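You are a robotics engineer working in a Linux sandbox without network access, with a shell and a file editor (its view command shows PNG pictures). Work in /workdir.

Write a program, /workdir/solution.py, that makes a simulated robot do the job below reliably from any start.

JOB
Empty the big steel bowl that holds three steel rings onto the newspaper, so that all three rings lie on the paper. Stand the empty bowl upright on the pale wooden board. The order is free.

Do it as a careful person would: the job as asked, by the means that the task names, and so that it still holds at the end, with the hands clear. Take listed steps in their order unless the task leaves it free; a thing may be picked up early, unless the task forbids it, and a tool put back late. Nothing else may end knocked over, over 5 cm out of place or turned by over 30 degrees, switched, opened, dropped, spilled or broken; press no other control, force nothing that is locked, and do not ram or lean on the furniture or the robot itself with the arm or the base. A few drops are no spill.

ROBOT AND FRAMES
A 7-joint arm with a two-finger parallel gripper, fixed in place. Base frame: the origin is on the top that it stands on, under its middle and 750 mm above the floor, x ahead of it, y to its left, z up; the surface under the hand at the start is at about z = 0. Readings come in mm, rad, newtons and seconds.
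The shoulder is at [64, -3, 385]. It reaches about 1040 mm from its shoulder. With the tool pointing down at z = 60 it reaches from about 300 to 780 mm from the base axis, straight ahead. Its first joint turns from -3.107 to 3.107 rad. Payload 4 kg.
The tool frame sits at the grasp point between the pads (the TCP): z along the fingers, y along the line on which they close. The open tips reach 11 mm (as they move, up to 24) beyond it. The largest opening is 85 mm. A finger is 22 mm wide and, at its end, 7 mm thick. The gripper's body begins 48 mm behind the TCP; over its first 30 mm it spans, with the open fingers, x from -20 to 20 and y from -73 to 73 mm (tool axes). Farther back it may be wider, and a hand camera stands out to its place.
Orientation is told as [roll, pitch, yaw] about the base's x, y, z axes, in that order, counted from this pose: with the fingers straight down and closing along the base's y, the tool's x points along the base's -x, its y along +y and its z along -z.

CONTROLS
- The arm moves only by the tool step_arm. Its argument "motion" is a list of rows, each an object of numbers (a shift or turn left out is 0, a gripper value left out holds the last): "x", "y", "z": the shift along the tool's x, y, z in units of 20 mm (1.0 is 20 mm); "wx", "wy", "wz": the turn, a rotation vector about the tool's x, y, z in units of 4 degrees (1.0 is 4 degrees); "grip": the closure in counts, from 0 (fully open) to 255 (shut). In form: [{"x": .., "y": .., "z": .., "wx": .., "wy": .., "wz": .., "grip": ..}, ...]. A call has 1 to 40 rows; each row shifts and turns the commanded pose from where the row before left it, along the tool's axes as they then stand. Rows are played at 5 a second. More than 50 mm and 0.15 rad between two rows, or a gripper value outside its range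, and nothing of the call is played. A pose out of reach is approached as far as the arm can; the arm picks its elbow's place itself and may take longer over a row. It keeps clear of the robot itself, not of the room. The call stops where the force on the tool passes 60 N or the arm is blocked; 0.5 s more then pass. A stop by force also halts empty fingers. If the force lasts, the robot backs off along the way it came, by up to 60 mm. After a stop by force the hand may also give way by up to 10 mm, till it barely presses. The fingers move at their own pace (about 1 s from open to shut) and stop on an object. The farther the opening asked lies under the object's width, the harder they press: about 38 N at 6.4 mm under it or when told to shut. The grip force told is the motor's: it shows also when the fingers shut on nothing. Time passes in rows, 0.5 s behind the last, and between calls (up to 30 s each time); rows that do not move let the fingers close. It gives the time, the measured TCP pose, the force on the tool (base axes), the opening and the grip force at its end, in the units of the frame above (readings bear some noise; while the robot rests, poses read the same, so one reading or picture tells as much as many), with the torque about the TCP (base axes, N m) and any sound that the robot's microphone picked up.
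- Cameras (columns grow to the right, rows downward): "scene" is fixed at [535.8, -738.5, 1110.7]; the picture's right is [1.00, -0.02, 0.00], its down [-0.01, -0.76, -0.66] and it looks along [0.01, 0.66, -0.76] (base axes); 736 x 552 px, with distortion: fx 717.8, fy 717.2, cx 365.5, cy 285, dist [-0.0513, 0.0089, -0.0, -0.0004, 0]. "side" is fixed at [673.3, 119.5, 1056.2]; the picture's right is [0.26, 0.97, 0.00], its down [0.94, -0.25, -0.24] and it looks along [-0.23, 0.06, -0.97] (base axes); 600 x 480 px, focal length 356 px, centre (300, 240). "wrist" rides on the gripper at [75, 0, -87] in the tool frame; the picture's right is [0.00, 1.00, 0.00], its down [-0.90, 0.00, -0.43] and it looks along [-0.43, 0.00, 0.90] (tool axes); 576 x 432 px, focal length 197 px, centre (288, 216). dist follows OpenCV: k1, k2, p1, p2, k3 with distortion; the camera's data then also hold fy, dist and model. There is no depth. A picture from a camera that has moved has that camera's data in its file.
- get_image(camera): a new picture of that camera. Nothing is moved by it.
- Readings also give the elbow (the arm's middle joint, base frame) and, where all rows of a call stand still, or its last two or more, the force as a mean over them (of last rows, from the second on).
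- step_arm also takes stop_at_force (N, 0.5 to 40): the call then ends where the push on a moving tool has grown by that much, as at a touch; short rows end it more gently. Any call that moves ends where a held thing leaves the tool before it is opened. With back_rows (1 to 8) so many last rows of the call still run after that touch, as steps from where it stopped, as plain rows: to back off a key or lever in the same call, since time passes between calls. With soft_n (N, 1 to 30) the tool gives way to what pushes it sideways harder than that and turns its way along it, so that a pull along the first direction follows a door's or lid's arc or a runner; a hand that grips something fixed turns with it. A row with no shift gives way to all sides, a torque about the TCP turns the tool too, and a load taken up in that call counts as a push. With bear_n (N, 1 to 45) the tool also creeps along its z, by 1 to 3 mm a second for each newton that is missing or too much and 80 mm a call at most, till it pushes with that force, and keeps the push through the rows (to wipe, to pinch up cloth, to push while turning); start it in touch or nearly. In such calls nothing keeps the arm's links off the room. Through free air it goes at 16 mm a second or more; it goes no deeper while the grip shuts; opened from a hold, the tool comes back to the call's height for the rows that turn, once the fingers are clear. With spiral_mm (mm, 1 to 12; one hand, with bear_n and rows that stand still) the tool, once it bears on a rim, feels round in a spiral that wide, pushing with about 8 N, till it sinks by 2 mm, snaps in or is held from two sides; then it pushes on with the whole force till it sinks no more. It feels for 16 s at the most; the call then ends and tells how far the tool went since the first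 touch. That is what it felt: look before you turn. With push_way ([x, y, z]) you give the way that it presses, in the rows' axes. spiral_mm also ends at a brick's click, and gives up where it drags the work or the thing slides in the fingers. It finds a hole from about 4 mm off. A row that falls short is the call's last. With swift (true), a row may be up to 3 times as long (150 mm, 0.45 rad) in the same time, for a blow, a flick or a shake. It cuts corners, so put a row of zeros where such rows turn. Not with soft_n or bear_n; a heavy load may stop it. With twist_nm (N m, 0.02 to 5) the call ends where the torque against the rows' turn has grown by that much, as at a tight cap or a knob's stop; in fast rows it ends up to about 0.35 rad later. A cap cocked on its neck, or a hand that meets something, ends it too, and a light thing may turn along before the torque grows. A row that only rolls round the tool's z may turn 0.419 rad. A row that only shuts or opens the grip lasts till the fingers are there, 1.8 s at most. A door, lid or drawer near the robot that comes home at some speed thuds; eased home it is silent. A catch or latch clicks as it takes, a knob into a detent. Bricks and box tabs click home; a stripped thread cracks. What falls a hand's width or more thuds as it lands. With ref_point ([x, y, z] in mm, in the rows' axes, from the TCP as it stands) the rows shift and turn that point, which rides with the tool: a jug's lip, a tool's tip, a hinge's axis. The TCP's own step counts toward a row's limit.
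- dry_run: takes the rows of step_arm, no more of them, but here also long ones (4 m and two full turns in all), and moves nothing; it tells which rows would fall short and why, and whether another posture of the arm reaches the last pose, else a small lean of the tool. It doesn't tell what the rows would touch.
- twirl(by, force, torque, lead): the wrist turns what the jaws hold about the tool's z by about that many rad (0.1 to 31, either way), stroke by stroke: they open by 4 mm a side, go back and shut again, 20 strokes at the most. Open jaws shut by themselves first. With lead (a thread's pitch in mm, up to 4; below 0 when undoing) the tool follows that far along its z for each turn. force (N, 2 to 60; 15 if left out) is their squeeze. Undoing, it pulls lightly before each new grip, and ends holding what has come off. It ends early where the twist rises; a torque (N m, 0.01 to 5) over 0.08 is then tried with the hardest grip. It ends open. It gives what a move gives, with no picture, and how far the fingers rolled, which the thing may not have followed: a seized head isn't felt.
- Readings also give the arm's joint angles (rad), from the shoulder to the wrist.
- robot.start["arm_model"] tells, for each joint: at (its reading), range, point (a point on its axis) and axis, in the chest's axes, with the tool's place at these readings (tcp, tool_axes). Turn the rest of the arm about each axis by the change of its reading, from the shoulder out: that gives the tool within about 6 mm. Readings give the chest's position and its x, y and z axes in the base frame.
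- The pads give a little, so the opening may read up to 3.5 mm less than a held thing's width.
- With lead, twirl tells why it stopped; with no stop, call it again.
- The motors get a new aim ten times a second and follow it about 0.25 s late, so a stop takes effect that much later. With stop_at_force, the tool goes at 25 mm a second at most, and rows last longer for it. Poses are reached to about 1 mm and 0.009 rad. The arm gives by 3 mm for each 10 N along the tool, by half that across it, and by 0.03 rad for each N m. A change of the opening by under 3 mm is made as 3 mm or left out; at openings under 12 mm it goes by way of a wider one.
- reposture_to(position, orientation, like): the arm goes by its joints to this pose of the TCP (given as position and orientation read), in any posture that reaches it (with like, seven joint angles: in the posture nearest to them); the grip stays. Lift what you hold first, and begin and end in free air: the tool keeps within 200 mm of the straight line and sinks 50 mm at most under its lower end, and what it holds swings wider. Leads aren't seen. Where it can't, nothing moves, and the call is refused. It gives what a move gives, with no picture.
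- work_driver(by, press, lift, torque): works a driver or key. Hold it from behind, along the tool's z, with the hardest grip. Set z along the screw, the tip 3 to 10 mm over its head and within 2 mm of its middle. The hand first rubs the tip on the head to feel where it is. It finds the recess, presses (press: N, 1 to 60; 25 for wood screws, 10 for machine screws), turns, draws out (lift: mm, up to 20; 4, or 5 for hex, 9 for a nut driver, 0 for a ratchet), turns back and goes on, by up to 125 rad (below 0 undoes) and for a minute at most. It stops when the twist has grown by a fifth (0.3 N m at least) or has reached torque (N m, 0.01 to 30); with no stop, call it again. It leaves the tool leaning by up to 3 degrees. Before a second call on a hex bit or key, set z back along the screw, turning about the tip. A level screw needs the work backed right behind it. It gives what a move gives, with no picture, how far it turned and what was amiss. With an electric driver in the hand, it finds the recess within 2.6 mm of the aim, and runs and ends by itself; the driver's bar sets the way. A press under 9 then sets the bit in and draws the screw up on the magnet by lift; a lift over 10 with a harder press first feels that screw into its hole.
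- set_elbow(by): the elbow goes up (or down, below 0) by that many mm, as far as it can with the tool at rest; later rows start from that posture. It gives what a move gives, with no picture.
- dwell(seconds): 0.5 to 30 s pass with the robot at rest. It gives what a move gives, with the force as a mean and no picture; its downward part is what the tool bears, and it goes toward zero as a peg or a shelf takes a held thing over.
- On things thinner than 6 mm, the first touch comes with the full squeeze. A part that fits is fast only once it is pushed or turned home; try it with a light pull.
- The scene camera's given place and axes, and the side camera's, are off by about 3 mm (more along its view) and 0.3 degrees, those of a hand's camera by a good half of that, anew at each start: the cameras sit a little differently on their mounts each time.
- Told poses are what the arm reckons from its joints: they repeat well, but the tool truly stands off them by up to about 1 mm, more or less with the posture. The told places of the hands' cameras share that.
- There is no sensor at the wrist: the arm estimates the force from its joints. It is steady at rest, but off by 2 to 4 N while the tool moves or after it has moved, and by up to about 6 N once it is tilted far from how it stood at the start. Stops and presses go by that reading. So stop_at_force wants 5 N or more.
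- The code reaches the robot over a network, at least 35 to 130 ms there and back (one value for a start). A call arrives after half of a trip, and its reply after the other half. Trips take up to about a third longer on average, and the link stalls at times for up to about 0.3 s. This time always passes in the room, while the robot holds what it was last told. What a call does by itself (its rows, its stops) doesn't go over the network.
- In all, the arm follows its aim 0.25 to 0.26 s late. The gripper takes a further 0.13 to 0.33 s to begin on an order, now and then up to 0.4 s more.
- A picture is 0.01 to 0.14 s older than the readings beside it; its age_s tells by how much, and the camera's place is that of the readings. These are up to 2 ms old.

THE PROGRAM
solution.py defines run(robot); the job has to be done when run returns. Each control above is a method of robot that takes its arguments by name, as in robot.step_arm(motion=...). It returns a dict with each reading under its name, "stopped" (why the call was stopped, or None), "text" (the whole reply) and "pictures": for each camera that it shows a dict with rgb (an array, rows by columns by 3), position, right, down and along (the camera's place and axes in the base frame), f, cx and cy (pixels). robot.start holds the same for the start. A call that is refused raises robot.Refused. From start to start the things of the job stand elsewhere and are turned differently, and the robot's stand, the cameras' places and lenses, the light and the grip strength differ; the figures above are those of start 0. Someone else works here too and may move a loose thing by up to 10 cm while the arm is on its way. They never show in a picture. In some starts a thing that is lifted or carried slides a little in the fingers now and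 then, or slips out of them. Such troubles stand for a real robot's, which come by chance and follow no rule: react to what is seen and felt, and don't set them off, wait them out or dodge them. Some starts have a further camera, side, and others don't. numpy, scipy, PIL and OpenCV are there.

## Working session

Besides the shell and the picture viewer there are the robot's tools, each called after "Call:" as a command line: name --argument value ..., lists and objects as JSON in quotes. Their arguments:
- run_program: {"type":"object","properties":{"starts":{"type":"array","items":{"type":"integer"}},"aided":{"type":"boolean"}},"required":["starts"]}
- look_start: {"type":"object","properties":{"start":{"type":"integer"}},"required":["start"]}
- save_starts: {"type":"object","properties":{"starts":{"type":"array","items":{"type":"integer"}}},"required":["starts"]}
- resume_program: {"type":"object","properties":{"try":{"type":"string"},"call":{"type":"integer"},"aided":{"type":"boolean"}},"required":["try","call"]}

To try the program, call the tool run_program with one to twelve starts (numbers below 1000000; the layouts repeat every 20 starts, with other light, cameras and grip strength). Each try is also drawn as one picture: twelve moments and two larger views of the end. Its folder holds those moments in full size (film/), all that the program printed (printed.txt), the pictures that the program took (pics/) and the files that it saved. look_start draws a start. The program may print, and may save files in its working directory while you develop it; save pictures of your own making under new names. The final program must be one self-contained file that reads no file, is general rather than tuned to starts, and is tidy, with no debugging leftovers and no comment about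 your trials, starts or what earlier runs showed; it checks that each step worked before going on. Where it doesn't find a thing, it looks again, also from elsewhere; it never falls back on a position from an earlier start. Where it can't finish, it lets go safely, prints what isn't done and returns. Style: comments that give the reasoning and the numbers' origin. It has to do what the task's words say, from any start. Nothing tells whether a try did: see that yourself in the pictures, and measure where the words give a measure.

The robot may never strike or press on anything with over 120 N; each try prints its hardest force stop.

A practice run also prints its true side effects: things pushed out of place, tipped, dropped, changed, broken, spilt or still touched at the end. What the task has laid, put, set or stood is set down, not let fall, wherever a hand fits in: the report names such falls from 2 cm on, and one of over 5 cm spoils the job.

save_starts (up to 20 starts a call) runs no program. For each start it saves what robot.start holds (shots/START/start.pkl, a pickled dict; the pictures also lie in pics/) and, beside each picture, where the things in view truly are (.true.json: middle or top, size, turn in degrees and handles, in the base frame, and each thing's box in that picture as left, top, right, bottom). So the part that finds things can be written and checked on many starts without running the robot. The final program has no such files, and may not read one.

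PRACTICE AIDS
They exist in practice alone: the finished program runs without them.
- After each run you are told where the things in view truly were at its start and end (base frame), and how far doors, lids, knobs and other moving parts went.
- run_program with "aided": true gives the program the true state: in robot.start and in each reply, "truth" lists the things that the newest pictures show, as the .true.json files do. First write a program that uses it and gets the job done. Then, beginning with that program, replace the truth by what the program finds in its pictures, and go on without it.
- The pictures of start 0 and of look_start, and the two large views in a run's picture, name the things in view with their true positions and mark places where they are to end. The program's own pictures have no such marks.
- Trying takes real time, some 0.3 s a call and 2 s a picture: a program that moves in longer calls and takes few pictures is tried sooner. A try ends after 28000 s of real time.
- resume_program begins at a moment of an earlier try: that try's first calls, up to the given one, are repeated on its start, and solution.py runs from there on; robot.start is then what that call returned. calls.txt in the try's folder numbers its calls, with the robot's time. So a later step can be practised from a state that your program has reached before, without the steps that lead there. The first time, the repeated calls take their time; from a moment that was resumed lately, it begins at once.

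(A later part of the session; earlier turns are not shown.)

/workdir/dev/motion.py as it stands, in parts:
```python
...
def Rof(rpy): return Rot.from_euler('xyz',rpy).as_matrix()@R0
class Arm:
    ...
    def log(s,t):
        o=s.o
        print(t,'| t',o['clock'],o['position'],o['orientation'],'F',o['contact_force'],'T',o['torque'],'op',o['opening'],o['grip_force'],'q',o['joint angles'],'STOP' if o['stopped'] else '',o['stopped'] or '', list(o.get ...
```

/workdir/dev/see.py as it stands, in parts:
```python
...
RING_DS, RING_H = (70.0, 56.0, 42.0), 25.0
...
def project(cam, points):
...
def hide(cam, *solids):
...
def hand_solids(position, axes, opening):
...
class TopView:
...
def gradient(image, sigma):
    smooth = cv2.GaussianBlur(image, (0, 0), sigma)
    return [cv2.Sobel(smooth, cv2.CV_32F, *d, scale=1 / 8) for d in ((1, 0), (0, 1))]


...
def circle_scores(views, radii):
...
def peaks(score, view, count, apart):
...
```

```bash
cd /workdir; cat >> dev/see.py <<'E'


Ring = namedtuple("Ring", "centre axis r score")
UP = np.array([0.0, 0.0, 1.0])


def picture_edges(cam):
    if "edges" not in cam:
        gx, gy = gradient(np.log(cam["rgb"].astype(np.float32) + 8).mean(-1), 0.7)
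        blur = lambda a: cv2.GaussianBlur(a, (0, 0), 0.9)
        energy = blur(gx * gx + gy * gy) + 0.025 ** 2
        free = cam["free"].astype(np.float32)
        free[[0, -1]] = free[:, [0, -1]] = 0
        field = np.dstack([blur(gx * gx - gy * gy) / energy * free, blur(2 * gx * gy) / energy * free, free])
        cam["edges"] = cv2.resize(field, None, fx=3, fy=3)
    return cam["edges"]


def spokes(axes, count):
    first = np.cross(axes, [0.6, 0.79, -0.125])
    first /= np.linalg.norm(first, axis=-1, keepdims=True)
    turn = np.linspace(0, 2 * np.pi, count, endpoint=False)[:, None]
    return first[..., None, :] * np.cos(turn) + np.cross(axes, first)[..., None, :] * np.sin(turn)


def outline_match(cam, points):
    uv = project(cam, points)
    tx, ty = np.moveaxis(np.roll(uv, 1, -2) - np.roll(uv, -1, -2), -1, 0)
    field = picture_edges(cam)
    col, row = (np.clip(3 * uv[..., i] + 1.5, 0, field.shape[1 - i] - 1).astype(int) for i in (0, 1))
    cos2, sin2, seen = np.moveaxis(field[row, col], -1, 0)
    return -(cos2 * (tx * tx - ty * ty) + sin2 * 2 * tx * ty) / (tx * tx + ty * ty + 1e-9), seen


def ring_match(cams, centres, axes, r, count=40):
    out = spokes(axes, count)
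    total = weight = 0
    for cam in cams:
        facing = np.where(((cam["position"] - centres) * axes).sum(-1, keepdims=True) > 0, axes, -axes)[:, None]
        near = centres[:, None] + RING_H / 2 * facing + (r - 1) * out
        far = near - RING_H * facing
        sight = cam["position"] - far
        outward, rising = (sight * out).sum(-1), (sight * facing).sum(-1)
        across = (sight * sight).sum(-1) - rising ** 2
        visible = (outward > 0) | (RING_H * across < -2 * r * outward * rising)
        for points, share in ((near, 1.0), (far, 0.4 * visible)):
            match, seen = outline_match(cam, points)
            total, weight = total + (match * share).sum(-1), weight + (seen * share).sum(-1)
    return total / np.maximum(weight, 0.9 * count * min(len(cams), 2))


def refine_ring(cams, ring, shift, tilt, rounds=7):
    rng = np.random.default_rng(0)
    centres, axes = ring.centre[None], ring.axis[None]
    for scale in 0.65 ** np.arange(rounds):
        parents = rng.integers(len(centres), size=900)
        centres = np.vstack([centres, centres[parents] + scale * np.multiply(shift, rng.normal(size=(900, 3)))])
        axes = np.vstack([axes, axes[parents] + scale * tilt * rng.normal(size=(900, 3))])
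        axes /= np.linalg.norm(axes, axis=1, keepdims=True) * np.where(axes[:, 2:] < 0, -1, 1)
        scores = ring_match(cams, centres, axes, ring.r)
        keep = np.argsort(-scores)[:max(3, int(40 * scale))]
        centres, axes = centres[keep], axes[keep]
    return Ring(centres[0], axes[0], ring.r, float(scores[keep[0]]))
E
cat > dev/t2.py <<'E'
import sys,time,glob,pickle;sys.path.insert(0,'/workdir/dev')
from see import *
from motion import Rof
import re
np.set_printoptions(precision=1,suppress=True,linewidth=170)
NM={70:'big ring form',56:'middle ring form',42:'small ring form'}
def load(run):
    L=pickle.load(open(run+'/log.pkl','rb'));P={}
    f=run+'/trace.txt'
    import os
    for l in open(f if os.path.exists(f) else run+'/printed.txt'):
        m=re.match(r'#(\d+) .* p=(\[.*?\]) o=(\[.*?\]) .* op=([\d.]+)',l)
        if m: P[int(m[1])]=(np.array(eval(m[2])),Rof(eval(m[3])),float(m[4]))
    out={}
    for n,o in L:
        if 'wrist' in o['pictures']:
            k=max(i for i in P if i<=n)
            out[n]=(hide(o['pictures']['wrist'],*hand_solids(*P[k])),{t['name']:t for t in o.get('truth') or [] if 'top' not in t},P[k])
    return out
if __name__=='__main__':
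  for run in sorted(glob.glob('/workdir/runs/00[78]*')):
    D=load(run);print(run)
    for n in (7,25):
        c,T,_=D[n];b=T['big steel bowl'];z0=b['foot_top_z'][1];o=''
        for dz in (-4,-2,0,2):
            v=TopView(c,b['centre'][:2],120,z0+dz,1.0);rs=np.arange(94,101,0.5);S=circle_scores([v],rs);i=np.argmax([s.max() for s in S]);(xy,s),=peaks(S[i],v,1,1)
            o+=f' | dz{dz} r{rs[i]} e{xy-b["centre"][:2]} {s:.2f}'
        print(n,o)
    for ns in ((25,),(25,29),(99,)):
        cams=[D[n][0] for n in ns];T=D[ns[0]][1];o=''
        for d in NM:
            t=np.array(T[NM[d]]['centre']);t0=time.time()
            f=refine_ring(cams,Ring(t,UP,d/2,0),(2,2,0),0,5);g=refine_ring(cams,f,(5,5,6),0.25)
            o+=f' | {d} flat e{(f.centre-t)[:2]} {f.score:.2f} free e{g.centre-t} {np.degrees(np.arccos(g.axis[2])):.0f}deg {g.score:.2f}'
        print(ns,o,'%.1fs'%(time.time()-t0))
E
python3 dev/t2.py
```

```text
/workdir/runs/007_start1
7  | dz-4 r98.0 e[-2.  1.] 0.88 | dz-2 r97.0 e[-3.  0.] 0.88 | dz0 r95.5 e[-5. -1.] 0.88 | dz2 r94.0 e[-6. -2.] 0.88
25  | dz-4 r98.5 e[-5.  1.] 0.65 | dz-2 r97.0 e[-4.  0.] 0.64 | dz0 r95.5 e[-4. -1.] 0.64 | dz2 r94.0 e[-4. -1.] 0.64
(25,)  | 70 flat e[-3.4  1. ] 0.80 free e[-3.4  1.1 -0.3] 1deg 0.80 | 56 flat e[-2.8 -0.2] 0.90 free e[-2.8  1.5  0.9] 12deg 0.92 | 42 flat e[-5.  -0.5] 0.70 free e[-4.2  1.1 -5.6] 8deg 0.80 0.1s
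(25, 29)  | 70 flat e[-3.4  0.7] 0.61 free e[-7.7  7.3 -6.1] 35deg 0.62 | 56 flat e[-2.1  1.6] 0.80 free e[-1.6  2.3  1.3] 6deg 0.80 | 42 flat e[-4.5 -1. ] 0.55 free e[  0.7   8.6 -14. ] 25deg 0.64 0.2s
(99,)  | 70 flat e[-2.5 -1.7] 0.60 free e[-1.5  2.7 -5. ] 28deg 0.71 | 56 flat e[-2.3  1.6] 0.70 free e[-3.2  3.  -8.7] 5deg 0.73 | 42 flat e[-0.5  1.2] 0.64 free e[ -6.8  17.5 -26. ] 23deg 0.78 0.1s
/workdir/runs/008_start16
7  | dz-4 r99.5 e[1. 0.] 0.90 | dz-2 r98.0 e[ 1. -2.] 0.90 | dz0 r96.5 e[ 1. -4.] 0.90 | dz2 r95.5 e[ 1. -6.] 0.90
25  | dz-4 r100.5 e[ 1. -1.] 0.68 | dz-2 r99.5 e[ 2. -1.] 0.69 | dz0 r98.0 e[ 2. -1.] 0.68 | dz2 r96.0 e[ 2. -2.] 0.68
(25,)  | 70 flat e[ 0.  -1.3] 0.80 free e[ 0.2 -0.7 -1. ] 1deg 0.81 | 56 flat e[ 0.2 -1.6] 0.76 free e[-6.  -2.5 -5. ] 32deg 0.78 | 42 flat e[-0.5 -0.7] 0.71 free e[ 1.5 -0.7 -0.5] 11deg 0.75 0.1s
(25, 29)  | 70 flat e[ 0.3 -1.3] 0.62 free e[ 0.1 -0.7 -0.9] 1deg 0.64 | 56 flat e[ 0.2 -1.7] 0.60 free e[-4.2 -1.4 -4.9] 17deg 0.61 | 42 flat e[-0.2 -0.7] 0.68 free e[ 1.3 -0.6  0.5] 10deg 0.69 0.1s
(99,)  | 70 flat e[ 2.7 -1.9] 0.52 free e[-0.8  2.9 -6.3] 32deg 0.68 | 56 flat e[-1.5 -0.4] 0.36 free e[ 3.8 -8.3 14. ] 27deg 0.47 | 42 flat e[ 0.1 -0.3] 0.78 free e[ -2.2  -0.8 -13. ] 7deg 0.82 0.1s
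/workdir/runs/008_start22
7  | dz-4 r99.5 e[3. 1.] 0.91 | dz-2 r98.0 e[ 2. -1.] 0.91 | dz0 r96.5 e[ 1. -3.] 0.91 | dz2 r95.5 e[-1. -3.] 0.91
25  | dz-4 r100.0 e[2. 2.] 0.68 | dz-2 r98.5 e[3. 1.] 0.68 | dz0 r96.5 e[2. 1.] 0.67 | dz2 r95.5 e[3. 0.] 0.67
(25,)  | 70 flat e[-0.2  1.6] 0.81 free e[ 0.4  1.9 -0.2] 10deg 0.83 | 56 flat e[-0.4  2.2] 0.76 free e[ 1.1  5.9 -2.6] 23deg 0.83 | 42 flat e[2.1 3.4] 0.76 free e[1.1 2.4 8.8] 19deg 0.82 0.1s
(25, 29)  | 70 flat e[0.1 1.2] 0.80 free e[ 0.2  1.8 -2.6] 1deg 0.81 | 56 flat e[0.8 0.5] 0.67 free e[ 1.8  6.7 -2.7] 29deg 0.74 | 42 flat e[2.3 1.8] 0.72 free e[0.1 1.9 1.4] 20deg 0.76 0.2s
(99,)  | 70 flat e[ 3.1 -1.5] 0.65 free e[ 1.8  2.2 -6.4] 37deg 0.71 | 56 flat e[3.4 0.3] 0.76 free e[  1.3   0.2 -13.4] 8deg 0.83 | 42 flat e[ 1.9 -0.2] 0.60 free e[  7.3   5.8 -21.8] 12deg 0.75 0.1s
/workdir/runs/008_start24
7  | dz-4 r98.0 e[1. 0.] 0.91 | dz-2 r96.5 e[-1. -1.] 0.91 | dz0 r95.5 e[-2. -3.] 0.91 | dz2 r94.0 e[-4. -4.] 0.91
25  | dz-4 r97.5 e[-1.  1.] 0.65 | dz-2 r96.0 e[-1.  1.] 0.65 | dz0 r94.5 e[-1.  0.] 0.65 | dz2 r94.0 e[-1. -1.] 0.63
(25,)  | 70 flat e[1.2 2.1] 0.93 free e[1.1 1.6 1.7] 5deg 0.95 | 56 flat e[-1.7 -0.5] 0.79 free e[-1.3  0.2  0.8] 4deg 0.82 | 42 flat e[0.  0.3] 0.75 free e[ 0.2  0.3 -0.4] 3deg 0.77 0.1s
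(25, 29)  | 70 flat e[1.5 2.1] 0.92 free e[ 0.3  2.6 -4.3] 3deg 0.94 | 56 flat e[-1.1 -0.5] 0.78 free e[ 1.2  1.9 -4.3] 3deg 0.81 | 42 flat e[0.7 0.1] 0.72 free e[-0.4  2.7 -4.5] 1deg 0.75 0.2s
(99,)  | 70 flat e[ 0.2 -0.6] 0.71 free e[  3.7   6.3 -14.2] 21deg 0.81 | 56 flat e[ 1.2 -1.3] 0.77 free e[ -3.    8.6 -13.5] 23deg 0.83 | 42 flat e[1. 1.] 0.89 free e[ -0.5   2.2 -18.9] 7deg 0.93 0.1s
/workdir/runs/008_start3
7  | dz-4 r100.5 e[ 4. -2.] 0.90 | dz-2 r99.0 e[ 2. -3.] 0.90 | dz0 r97.5 e[ 1. -4.] 0.90 | dz2 r96.5 e[ 0. -5.] 0.90
25  | dz-4 r100.5 e[0. 0.] 0.64 | dz-2 r99.0 e[ 1. -1.] 0.64 | dz0 r97.5 e[ 1. -1.] 0.64 | dz2 r96.0 e[ 1. -2.] 0.64
(25,)  | 70 flat e[-0.   0.5] 0.80 free e[ 0.2  1.5 -2.5] 2deg 0.81 | 56 flat e[0.9 0.2] 0.77 free e[2.2 0.2 2.2] 3deg 0.79 | 42 flat e[-0.9  1.2] 0.78 free e[-0.7  0.8  1.7] 3deg 0.80 0.1s
(25, 29)  | 70 flat e[0.1 0.6] 0.61 free e[-0.1  1.6 -2.4] 2deg 0.63 | 56 flat e[1.2 0.7] 0.60 free e[ 2.1 -0.1  3.5] 2deg 0.62 | 42 flat e[-0.2 -0.7] 0.67 free e[ 2.5 -1.9 -1.7] 8deg 0.70 0.2s
(99,)  | 70 flat e[ 1.7 -1. ] 0.78 free e[ -4.8  14.2 -27.1] 24deg 0.87 | 56 flat e[0.2 0.1] 0.75 free e[ 3.   4.  -9.6] 14deg 0.84 | 42 flat e[1.  0.1] 0.87 free e[-0.1  0.3 -5.1] 6deg 0.89 0.1s
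/workdir/runs/008_start39
7  | dz-4 r99.0 e[ 2. -1.] 0.91 | dz-2 r97.5 e[ 1. -2.] 0.91 | dz0 r96.5 e[-1. -3.] 0.91 | dz2 r95.0 e[-2. -5.] 0.91
25  | dz-4 r100.0 e[1. 0.] 0.64 | dz-2 r98.0 e[ 1. -1.] 0.64 | dz0 r96.5 e[ 1. -1.] 0.64 | dz2 r95.0 e[ 1. -2.] 0.64
(25,)  | 70 flat e[1.2 0.5] 0.80 free e[ 1.4  2.9 -6.1] 2deg 0.83 | 56 flat e[1.8 0.2] 0.76 free e[-5.1  2.9 -5.1] 32deg 0.80 | 42 flat e[0.2 0.4] 0.79 free e[ 1.8 -0.1 -7.7] 8deg 0.84 0.1s
(25, 29)  | 70 flat e[1.1 0.3] 0.62 free e[ 1.   1.9 -4.1] 3deg 0.65 | 56 flat e[1.6 0. ] 0.60 free e[-5.2  3.1 -5.1] 31deg 0.62 | 42 flat e[ 2.6 -0.4] 0.66 free e[ 3.5 -1.1 -1.9] 12deg 0.73 0.2s
(99,)  | 70 flat e[ 2.6 -2.3] 0.82 free e[ -1.5  10.6 -19.2] 23deg 0.88 | 56 flat e[ 1.  -0.8] 0.77 free e[  4.6   4.3 -11.2] 18deg 0.85 | 42 flat e[2.4 0.3] 0.85 free e[ 1.8  1.  -9. ] 4deg 0.86 0.1s
/workdir/runs/008_start6
7  | dz-4 r100.0 e[ 3. -1.] 0.90 | dz-2 r98.5 e[ 2. -2.] 0.90 | dz0 r97.5 e[ 0. -3.] 0.90 | dz2 r96.0 e[-1. -4.] 0.90
25  | dz-4 r100.5 e[2. 0.] 0.58 | dz-2 r100.0 e[1. 0.] 0.62 | dz0 r98.5 e[ 2. -1.] 0.61 | dz2 r97.0 e[ 1. -1.] 0.61
(25,)  | 70 flat e[1.6 1.3] 0.93 free e[ 1.5  1.2 -0.3] 9deg 0.94 | 56 flat e[3.8 0.7] 0.80 free e[ 4.4  0.5 -2.4] 2deg 0.82 | 42 flat e[2.  1.9] 0.73 free e[1.3 3.3 6.1] 27deg 0.75 0.1s
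(25, 29)  | 70 flat e[ 1.9 -1.1] 0.91 free e[ 2.1 -1.3  0.8] 4deg 0.92 | 56 flat e[3.2 0.5] 0.78 free e[ 5.9  1.1 -4.6] 5deg 0.79 | 42 flat e[1.9 1.7] 0.70 free e[ 2.   1.6 -0.4] 2deg 0.72 0.2s
(99,)  | 70 flat e[ 1.  -1.7] 0.79 free e[ -5.8  11.5 -25.2] 23deg 0.85 | 56 flat e[0.3 0.1] 0.68 free e[  6.    7.1 -20.2] 17deg 0.76 | 42 flat e[ 1.2 -0.1] 0.85 free e[ 0.8  0.6 -7.7] 2deg 0.86 0.1s
```

```bash
cd /workdir && ls -la . dev runs && cat dev/see.py
```

```text
.:
total 60
drwxr-xr-x  7 agent agent  4096 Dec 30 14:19 .
drwxr-xr-x 22 root  root   4096 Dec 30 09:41 ..
drwxr-xr-x  2 agent agent  4096 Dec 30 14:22 dev
drwxr-xr-x  2 agent agent  4096 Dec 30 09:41 pics
drwxr-xr-x 12 agent agent  4096 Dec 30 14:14 runs
-rwxr-xr-x  1 agent agent   328 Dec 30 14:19 sh.sh
drwxr-xr-x 62 agent agent  4096 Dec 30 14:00 shots
-rw-r--r--  1 agent agent 22083 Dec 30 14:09 solution.py
drwxr-xr-x  3 agent agent  4096 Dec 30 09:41 start0
-rw-r--r--  1 agent agent  1160 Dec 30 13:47 tab.py

dev:
total 56
drwxr-xr-x 2 agent agent  4096 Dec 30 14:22 .
drwxr-xr-x 7 agent agent  4096 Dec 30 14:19 ..
-rw-r--r-- 1 agent agent 12765 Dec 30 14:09 act.py
-rw-r--r-- 1 agent agent  1295 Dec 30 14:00 geo.py
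-rw-r--r-- 1 agent agent  1893 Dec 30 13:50 motion.py
-rw-r--r-- 1 agent agent 10581 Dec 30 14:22 see.py
-rw-r--r-- 1 agent agent  1065 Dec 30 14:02 t1.py
-rw-r--r-- 1 agent agent  1749 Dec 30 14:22 t2.py
-rw-r--r-- 1 agent agent  1735 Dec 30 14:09 wrap.py

runs:
total 48
drwxr-xr-x 12 agent agent 4096 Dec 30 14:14 .
drwxr-xr-x  7 agent agent 4096 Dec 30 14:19 ..
drwxr-xr-x  4 agent agent 4096 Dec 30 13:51 002_start0
drwxr-xr-x  4 agent agent 4096 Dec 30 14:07 005_start1
drwxr-xr-x  4 agent agent 4096 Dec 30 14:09 006_start1
drwxr-xr-x  4 agent agent 4096 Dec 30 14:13 007_start1
drwxr-xr-x  4 agent agent 4096 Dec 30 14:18 008_start16
drwxr-xr-x  4 agent agent 4096 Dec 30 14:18 008_start22
drwxr-xr-x  4 agent agent 4096 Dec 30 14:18 008_start24
drwxr-xr-x  4 agent agent 4096 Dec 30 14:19 008_start3
drwxr-xr-x  4 agent agent 4096 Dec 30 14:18 008_start39
drwxr-xr-x  4 agent agent 4096 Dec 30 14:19 008_start6
import itertools
from collections import namedtuple

import cv2
import numpy as np
from scipy.spatial.transform import Rotation

BOWL_R, BOWL_H, BOWL_FLOOR = 97.0, 60.0, 4.0
RING_DS, RING_H = (70.0, 56.0, 42.0), 25.0
BOARD_SIZE, BOARD_H = (260.0, 200.0), 12.0
PAPER_SIZE = (320.0, 270.0)

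Rect = namedtuple("Rect", "xy angle size score")
Circle = namedtuple("Circle", "xy z r score")


def unit(angle):
    return np.array([np.cos(angle), np.sin(angle)])


def project(cam, points):
    rel = np.asarray(points, float) - cam["position"]
    depth = rel @ cam["along"]
    x, y = (rel @ cam[axis] / np.maximum(depth, 1.0) for axis in ("right", "down"))
    r2 = x * x + y * y
    ahead = depth > 15
    if cam.get("dist") is not None:
        k1, k2, p1, p2, k3 = cam["dist"]
        ahead &= r2 < 1.5
        gain = 1 + r2 * (k1 + r2 * (k2 + r2 * k3))
        x, y = (x * gain + 2 * p1 * x * y + p2 * (r2 + 2 * x * x),
                y * gain + 2 * p2 * x * y + p1 * (r2 + 2 * y * y))
    uv = np.stack([cam["cx"] + cam["f"] * x, cam["cy"] + cam.get("fy", cam["f"]) * y], -1)
    return np.where(ahead[..., None], np.clip(uv, -5000, 5000), -5000)


def hide(cam, *solids):
    free = cam.get("free", np.ones(cam["rgb"].shape[:2], np.uint8)).copy()
    for corners in solids:
        uv = project(cam, corners)
        uv = uv[uv[:, 0] > -5000]
        if len(uv) > 2:
            cv2.fillConvexPoly(free, cv2.convexHull(np.round(uv).astype(np.int32)), 0)
    return dict(cam, free=free)


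def tip_reach(opening):
    return 24.0 - 13.0 * (opening / 85.0) ** 2.5


def hand_solids(position, axes, opening):
    half, tip = opening / 2, tip_reach(opening) + 1
    pad = [(half - 1, tip), (half + 9, tip), (half - 1, tip - 42), (half + 12, tip - 42)]
    link = [(half - 2, tip - 36), (half + 24, tip - 36), (5, -80), (85, -80)]
    body = [(-45, -48), (45, -48), (-45, -85), (45, -85)]
    solids = [[(x, side * y, z) for y, z in outline for x in (-w, w)]
              for outline, w in ((pad, 13), (link, 21)) for side in (-1, 1)]
    solids.append([(x, y, z) for y, z in body for x in (-38, 38)])
    return [position + np.array(s) @ axes.T for s in solids]


class TopView:
    def __init__(self, cam, centre, half, z, step):
        self.step = step
        ticks = np.arange(-int(half / step), int(half / step) + 1) * step
        self.xy = np.stack(np.meshgrid(centre[0] + ticks, centre[1] + ticks), -1)
        uv = project(cam, np.dstack([self.xy, np.full(self.xy.shape[:2], z)])).astype(np.float32)
        rgb = cam["rgb"].astype(np.float32)
        pixel = np.linalg.norm(np.append(centre, z) - cam["position"]) / cam["f"]
        if step > 1.5 * pixel:
            rgb = cv2.GaussianBlur(rgb, (0, 0), 0.4 * step / pixel)
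        warped = cv2.remap(rgb, uv, None, cv2.INTER_CUBIC, borderMode=cv2.BORDER_REPLICATE)
        self.log = np.log(np.maximum(warped, 0) + 8)
        free = cam.get("free", np.ones(rgb.shape[:2], np.uint8))
        seen = cv2.remap(free, uv, None, cv2.INTER_NEAREST)
        self.seen = cv2.erode(seen, np.ones((5, 5), np.uint8)).astype(np.float32)
        self.pixel = pixel


def gradient(image, sigma):
    smooth = cv2.GaussianBlur(image, (0, 0), sigma)
    return [cv2.Sobel(smooth, cv2.CV_32F, *d, scale=1 / 8) for d in ((1, 0), (0, 1))]


def correlate(image, kernel):
    return cv2.filter2D(image, -1, kernel.astype(np.float32), borderType=cv2.BORDER_CONSTANT)


def find_rect(cams, size, z, wooden, centre=(0, 0), half=1050):
    step = 5.0 if half > 500 else 3.0
    views = [TopView(cam, centre, half, z, step) for cam in cams]
    ex = ey = fit = 0
    for v in views:
        yellow = np.clip((cv2.blur(v.log[..., 1] - v.log[..., 2], (3, 3)) - 0.3) / 0.08, -1, 1)
        fit = fit + v.seen * np.minimum(yellow if wooden else -yellow, 0)
        gx, gy = gradient(v.log[..., 0] - v.log[..., 1], 1.0)
        weight = v.seen / np.sqrt(gx * gx + gy * gy + 0.012 ** 2)
        if wooden:
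            weight *= cv2.erode((yellow + 1) / 2, np.ones((7, 7), np.uint8))
        ex, ey = ex + gx * weight, ey + gy * weight
    count = np.maximum(sum(v.seen for v in views), 1)
    spread = gradient(ex / count, 1.0)[0] + gradient(ey / count, 1.0)[1]
    field = spread * step / (2 * sum(size)) + 0.7 * fit / count * step ** 2 / np.prod(size)
    n = int(np.hypot(*size) / 2 / step) + 2
    x, y = np.meshgrid(*[np.arange(-n, n + 1) * step] * 2)

    def best_at(angle):
        c, s = unit(angle)
        inside = np.minimum(size[0] / 2 - abs(x * c + y * s), size[1] / 2 - abs(y * c - x * s))
        score = correlate(field, np.clip(inside / step + 0.5, 0, 1))
        at = np.unravel_index(score.argmax(), score.shape)
        return Rect(views[0].xy[at], angle, size, float(score[at]))

    best = max(map(best_at, np.radians(np.arange(0, 180, 4))), key=lambda r: r.score)
    return max(map(best_at, best.angle + np.radians(np.arange(-3, 4))), key=lambda r: r.score)


def edge_field(view):
    sigma = max(0.6, 0.5 * view.pixel / view.step)
    gx, gy = gradient(view.log.mean(-1), sigma)
    blur = lambda a: cv2.GaussianBlur(a, (0, 0), 1.0)
    energy = blur(gx * gx + gy * gy) + (0.02 / sigma) ** 2
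    return blur(gx * gx - gy * gy) / energy * view.seen, blur(2 * gx * gy) / energy * view.seen


def circle_scores(views, radii):
    step = views[0].step
    fields = [edge_field(v) for v in views]
    cos2, sin2 = (sum(f[i] for f in fields) for i in (0, 1))
    seen = sum(v.seen for v in views)
    maps = []
    for r in radii:
        n = int(r / step) + 4
        x, y = np.meshgrid(*[np.arange(-n, n + 1) * step] * 2)
        band = np.exp(-0.5 * ((np.hypot(x, y) - r) / step) ** 2)
        band /= band.sum()
        turn = 2 * np.arctan2(y, x)
        hits = correlate(cos2, band * np.cos(turn)) + correlate(sin2, band * np.sin(turn))
        maps.append(hits / np.maximum(correlate(seen, band), 0.75 * len(views)))
    return maps


def peaks(score, view, count, apart):
    score = score.copy()
    found = []
    for _ in range(count):
        at = np.unravel_index(score.argmax(), score.shape)
        found.append((view.xy[at], float(score[at])))
        score[np.linalg.norm(view.xy - view.xy[at], axis=-1) < apart] = -9
    return found


def find_rings(cams, centre, reach, z, sizes, step=0.7):
    views = [TopView(cam, centre, reach + 8, z, step) for cam in cams]
    off = np.linalg.norm(views[0].xy - centre, axis=-1)
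    options = []
    for d, score in zip(sizes, circle_scores(views, [d / 2 - 1 for d in sizes])):
        score[off > reach - d / 2] = -9
        options.append([Circle(xy, z, d / 2, s) for xy, s in peaks(score, views[0], 5, 4)])

    def worth(rings):
        clash = sum(np.linalg.norm(a.xy - b.xy) < a.r + b.r - 3 for a, b in itertools.combinations(rings, 2))
        return sum(r.score for r in rings) - clash
    return list(max(itertools.product(*options), key=worth))


def find_rim(cam, near, half):
    best = None
    for z in np.arange(BOWL_H, BOWL_H + BOARD_H + 1, 3):
        view = TopView(cam, near, half + BOWL_R + 8, z, 1.2)
        (xy, score), = peaks(circle_scores([view], [BOWL_R])[0], view, 1, 1)
        if best is None or score > best.score:
            best = Circle(xy, z, BOWL_R, score)
    return best


def scout_bowls(cam):
    view = TopView(cam, (0, 0), 1100, BOWL_H, 2.5)
    found = []
    for xy, score in peaks(circle_scores([view], [BOWL_R])[0], view, 4, 100):
        rings = find_rings([cam], xy, BOWL_R, BOWL_FLOOR + RING_H, RING_DS, 1.2)
        found.append(Circle(xy, BOWL_H, BOWL_R, (score + np.mean([r.score for r in rings])) / 2))
    return found


Ring = namedtuple("Ring", "centre axis r score")
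UP = np.array([0.0, 0.0, 1.0])


def picture_edges(cam):
    if "edges" not in cam:
        gx, gy = gradient(np.log(cam["rgb"].astype(np.float32) + 8).mean(-1), 0.7)
        blur = lambda a: cv2.GaussianBlur(a, (0, 0), 0.9)
        energy = blur(gx * gx + gy * gy) + 0.025 ** 2
        free = cam["free"].astype(np.float32)
        free[[0, -1]] = free[:, [0, -1]] = 0
        field = np.dstack([blur(gx * gx - gy * gy) / energy * free, blur(2 * gx * gy) / energy * free, free])
        cam["edges"] = cv2.resize(field, None, fx=3, fy=3)
    return cam["edges"]


def spokes(axes, count):
    first = np.cross(axes, [0.6, 0.79, -0.125])
    first /= np.linalg.norm(first, axis=-1, keepdims=True)
    turn = np.linspace(0, 2 * np.pi, count, endpoint=False)[:, None]
    return first[..., None, :] * np.cos(turn) + np.cross(axes, first)[..., None, :] * np.sin(turn)


def outline_match(cam, points):
    uv = project(cam, points)
    tx, ty = np.moveaxis(np.roll(uv, 1, -2) - np.roll(uv, -1, -2), -1, 0)
    field = picture_edges(cam)
    col, row = (np.clip(3 * uv[..., i] + 1.5, 0, field.shape[1 - i] - 1).astype(int) for i in (0, 1))
    cos2, sin2, seen = np.moveaxis(field[row, col], -1, 0)
    return -(cos2 * (tx * tx - ty * ty) + sin2 * 2 * tx * ty) / (tx * tx + ty * ty + 1e-9), seen


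def ring_match(cams, centres, axes, r, count=40):
    out = spokes(axes, count)
    total = weight = 0
    for cam in cams:
        facing = np.where(((cam["position"] - centres) * axes).sum(-1, keepdims=True) > 0, axes, -axes)[:, None]
        near = centres[:, None] + RING_H / 2 * facing + (r - 1) * out
        far = near - RING_H * facing
        sight = cam["position"] - far
        outward, rising = (sight * out).sum(-1), (sight * facing).sum(-1)
        across = (sight * sight).sum(-1) - rising ** 2
        visible = (outward > 0) | (RING_H * across < -2 * r * outward * rising)
        for points, share in ((near, 1.0), (far, 0.4 * visible)):
            match, seen = outline_match(cam, points)
            total, weight = total + (match * share).sum(-1), weight + (seen * share).sum(-1)
    return total / np.maximum(weight, 0.9 * count * min(len(cams), 2))


def refine_ring(cams, ring, shift, tilt, rounds=7):
    rng = np.random.default_rng(0)
    centres, axes = ring.centre[None], ring.axis[None]
    for scale in 0.65 ** np.arange(rounds):
        parents = rng.integers(len(centres), size=900)
        centres = np.vstack([centres, centres[parents] + scale * np.multiply(shift, rng.normal(size=(900, 3)))])
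        axes = np.vstack([axes, axes[parents] + scale * tilt * rng.normal(size=(900, 3))])
        axes /= np.linalg.norm(axes, axis=1, keepdims=True) * np.where(axes[:, 2:] < 0, -1, 1)
        scores = ring_match(cams, centres, axes, ring.r)
        keep = np.argsort(-scores)[:max(3, int(40 * scale))]
        centres, axes = centres[keep], axes[keep]
    return Ring(centres[0], axes[0], ring.r, float(scores[keep[0]]))
```

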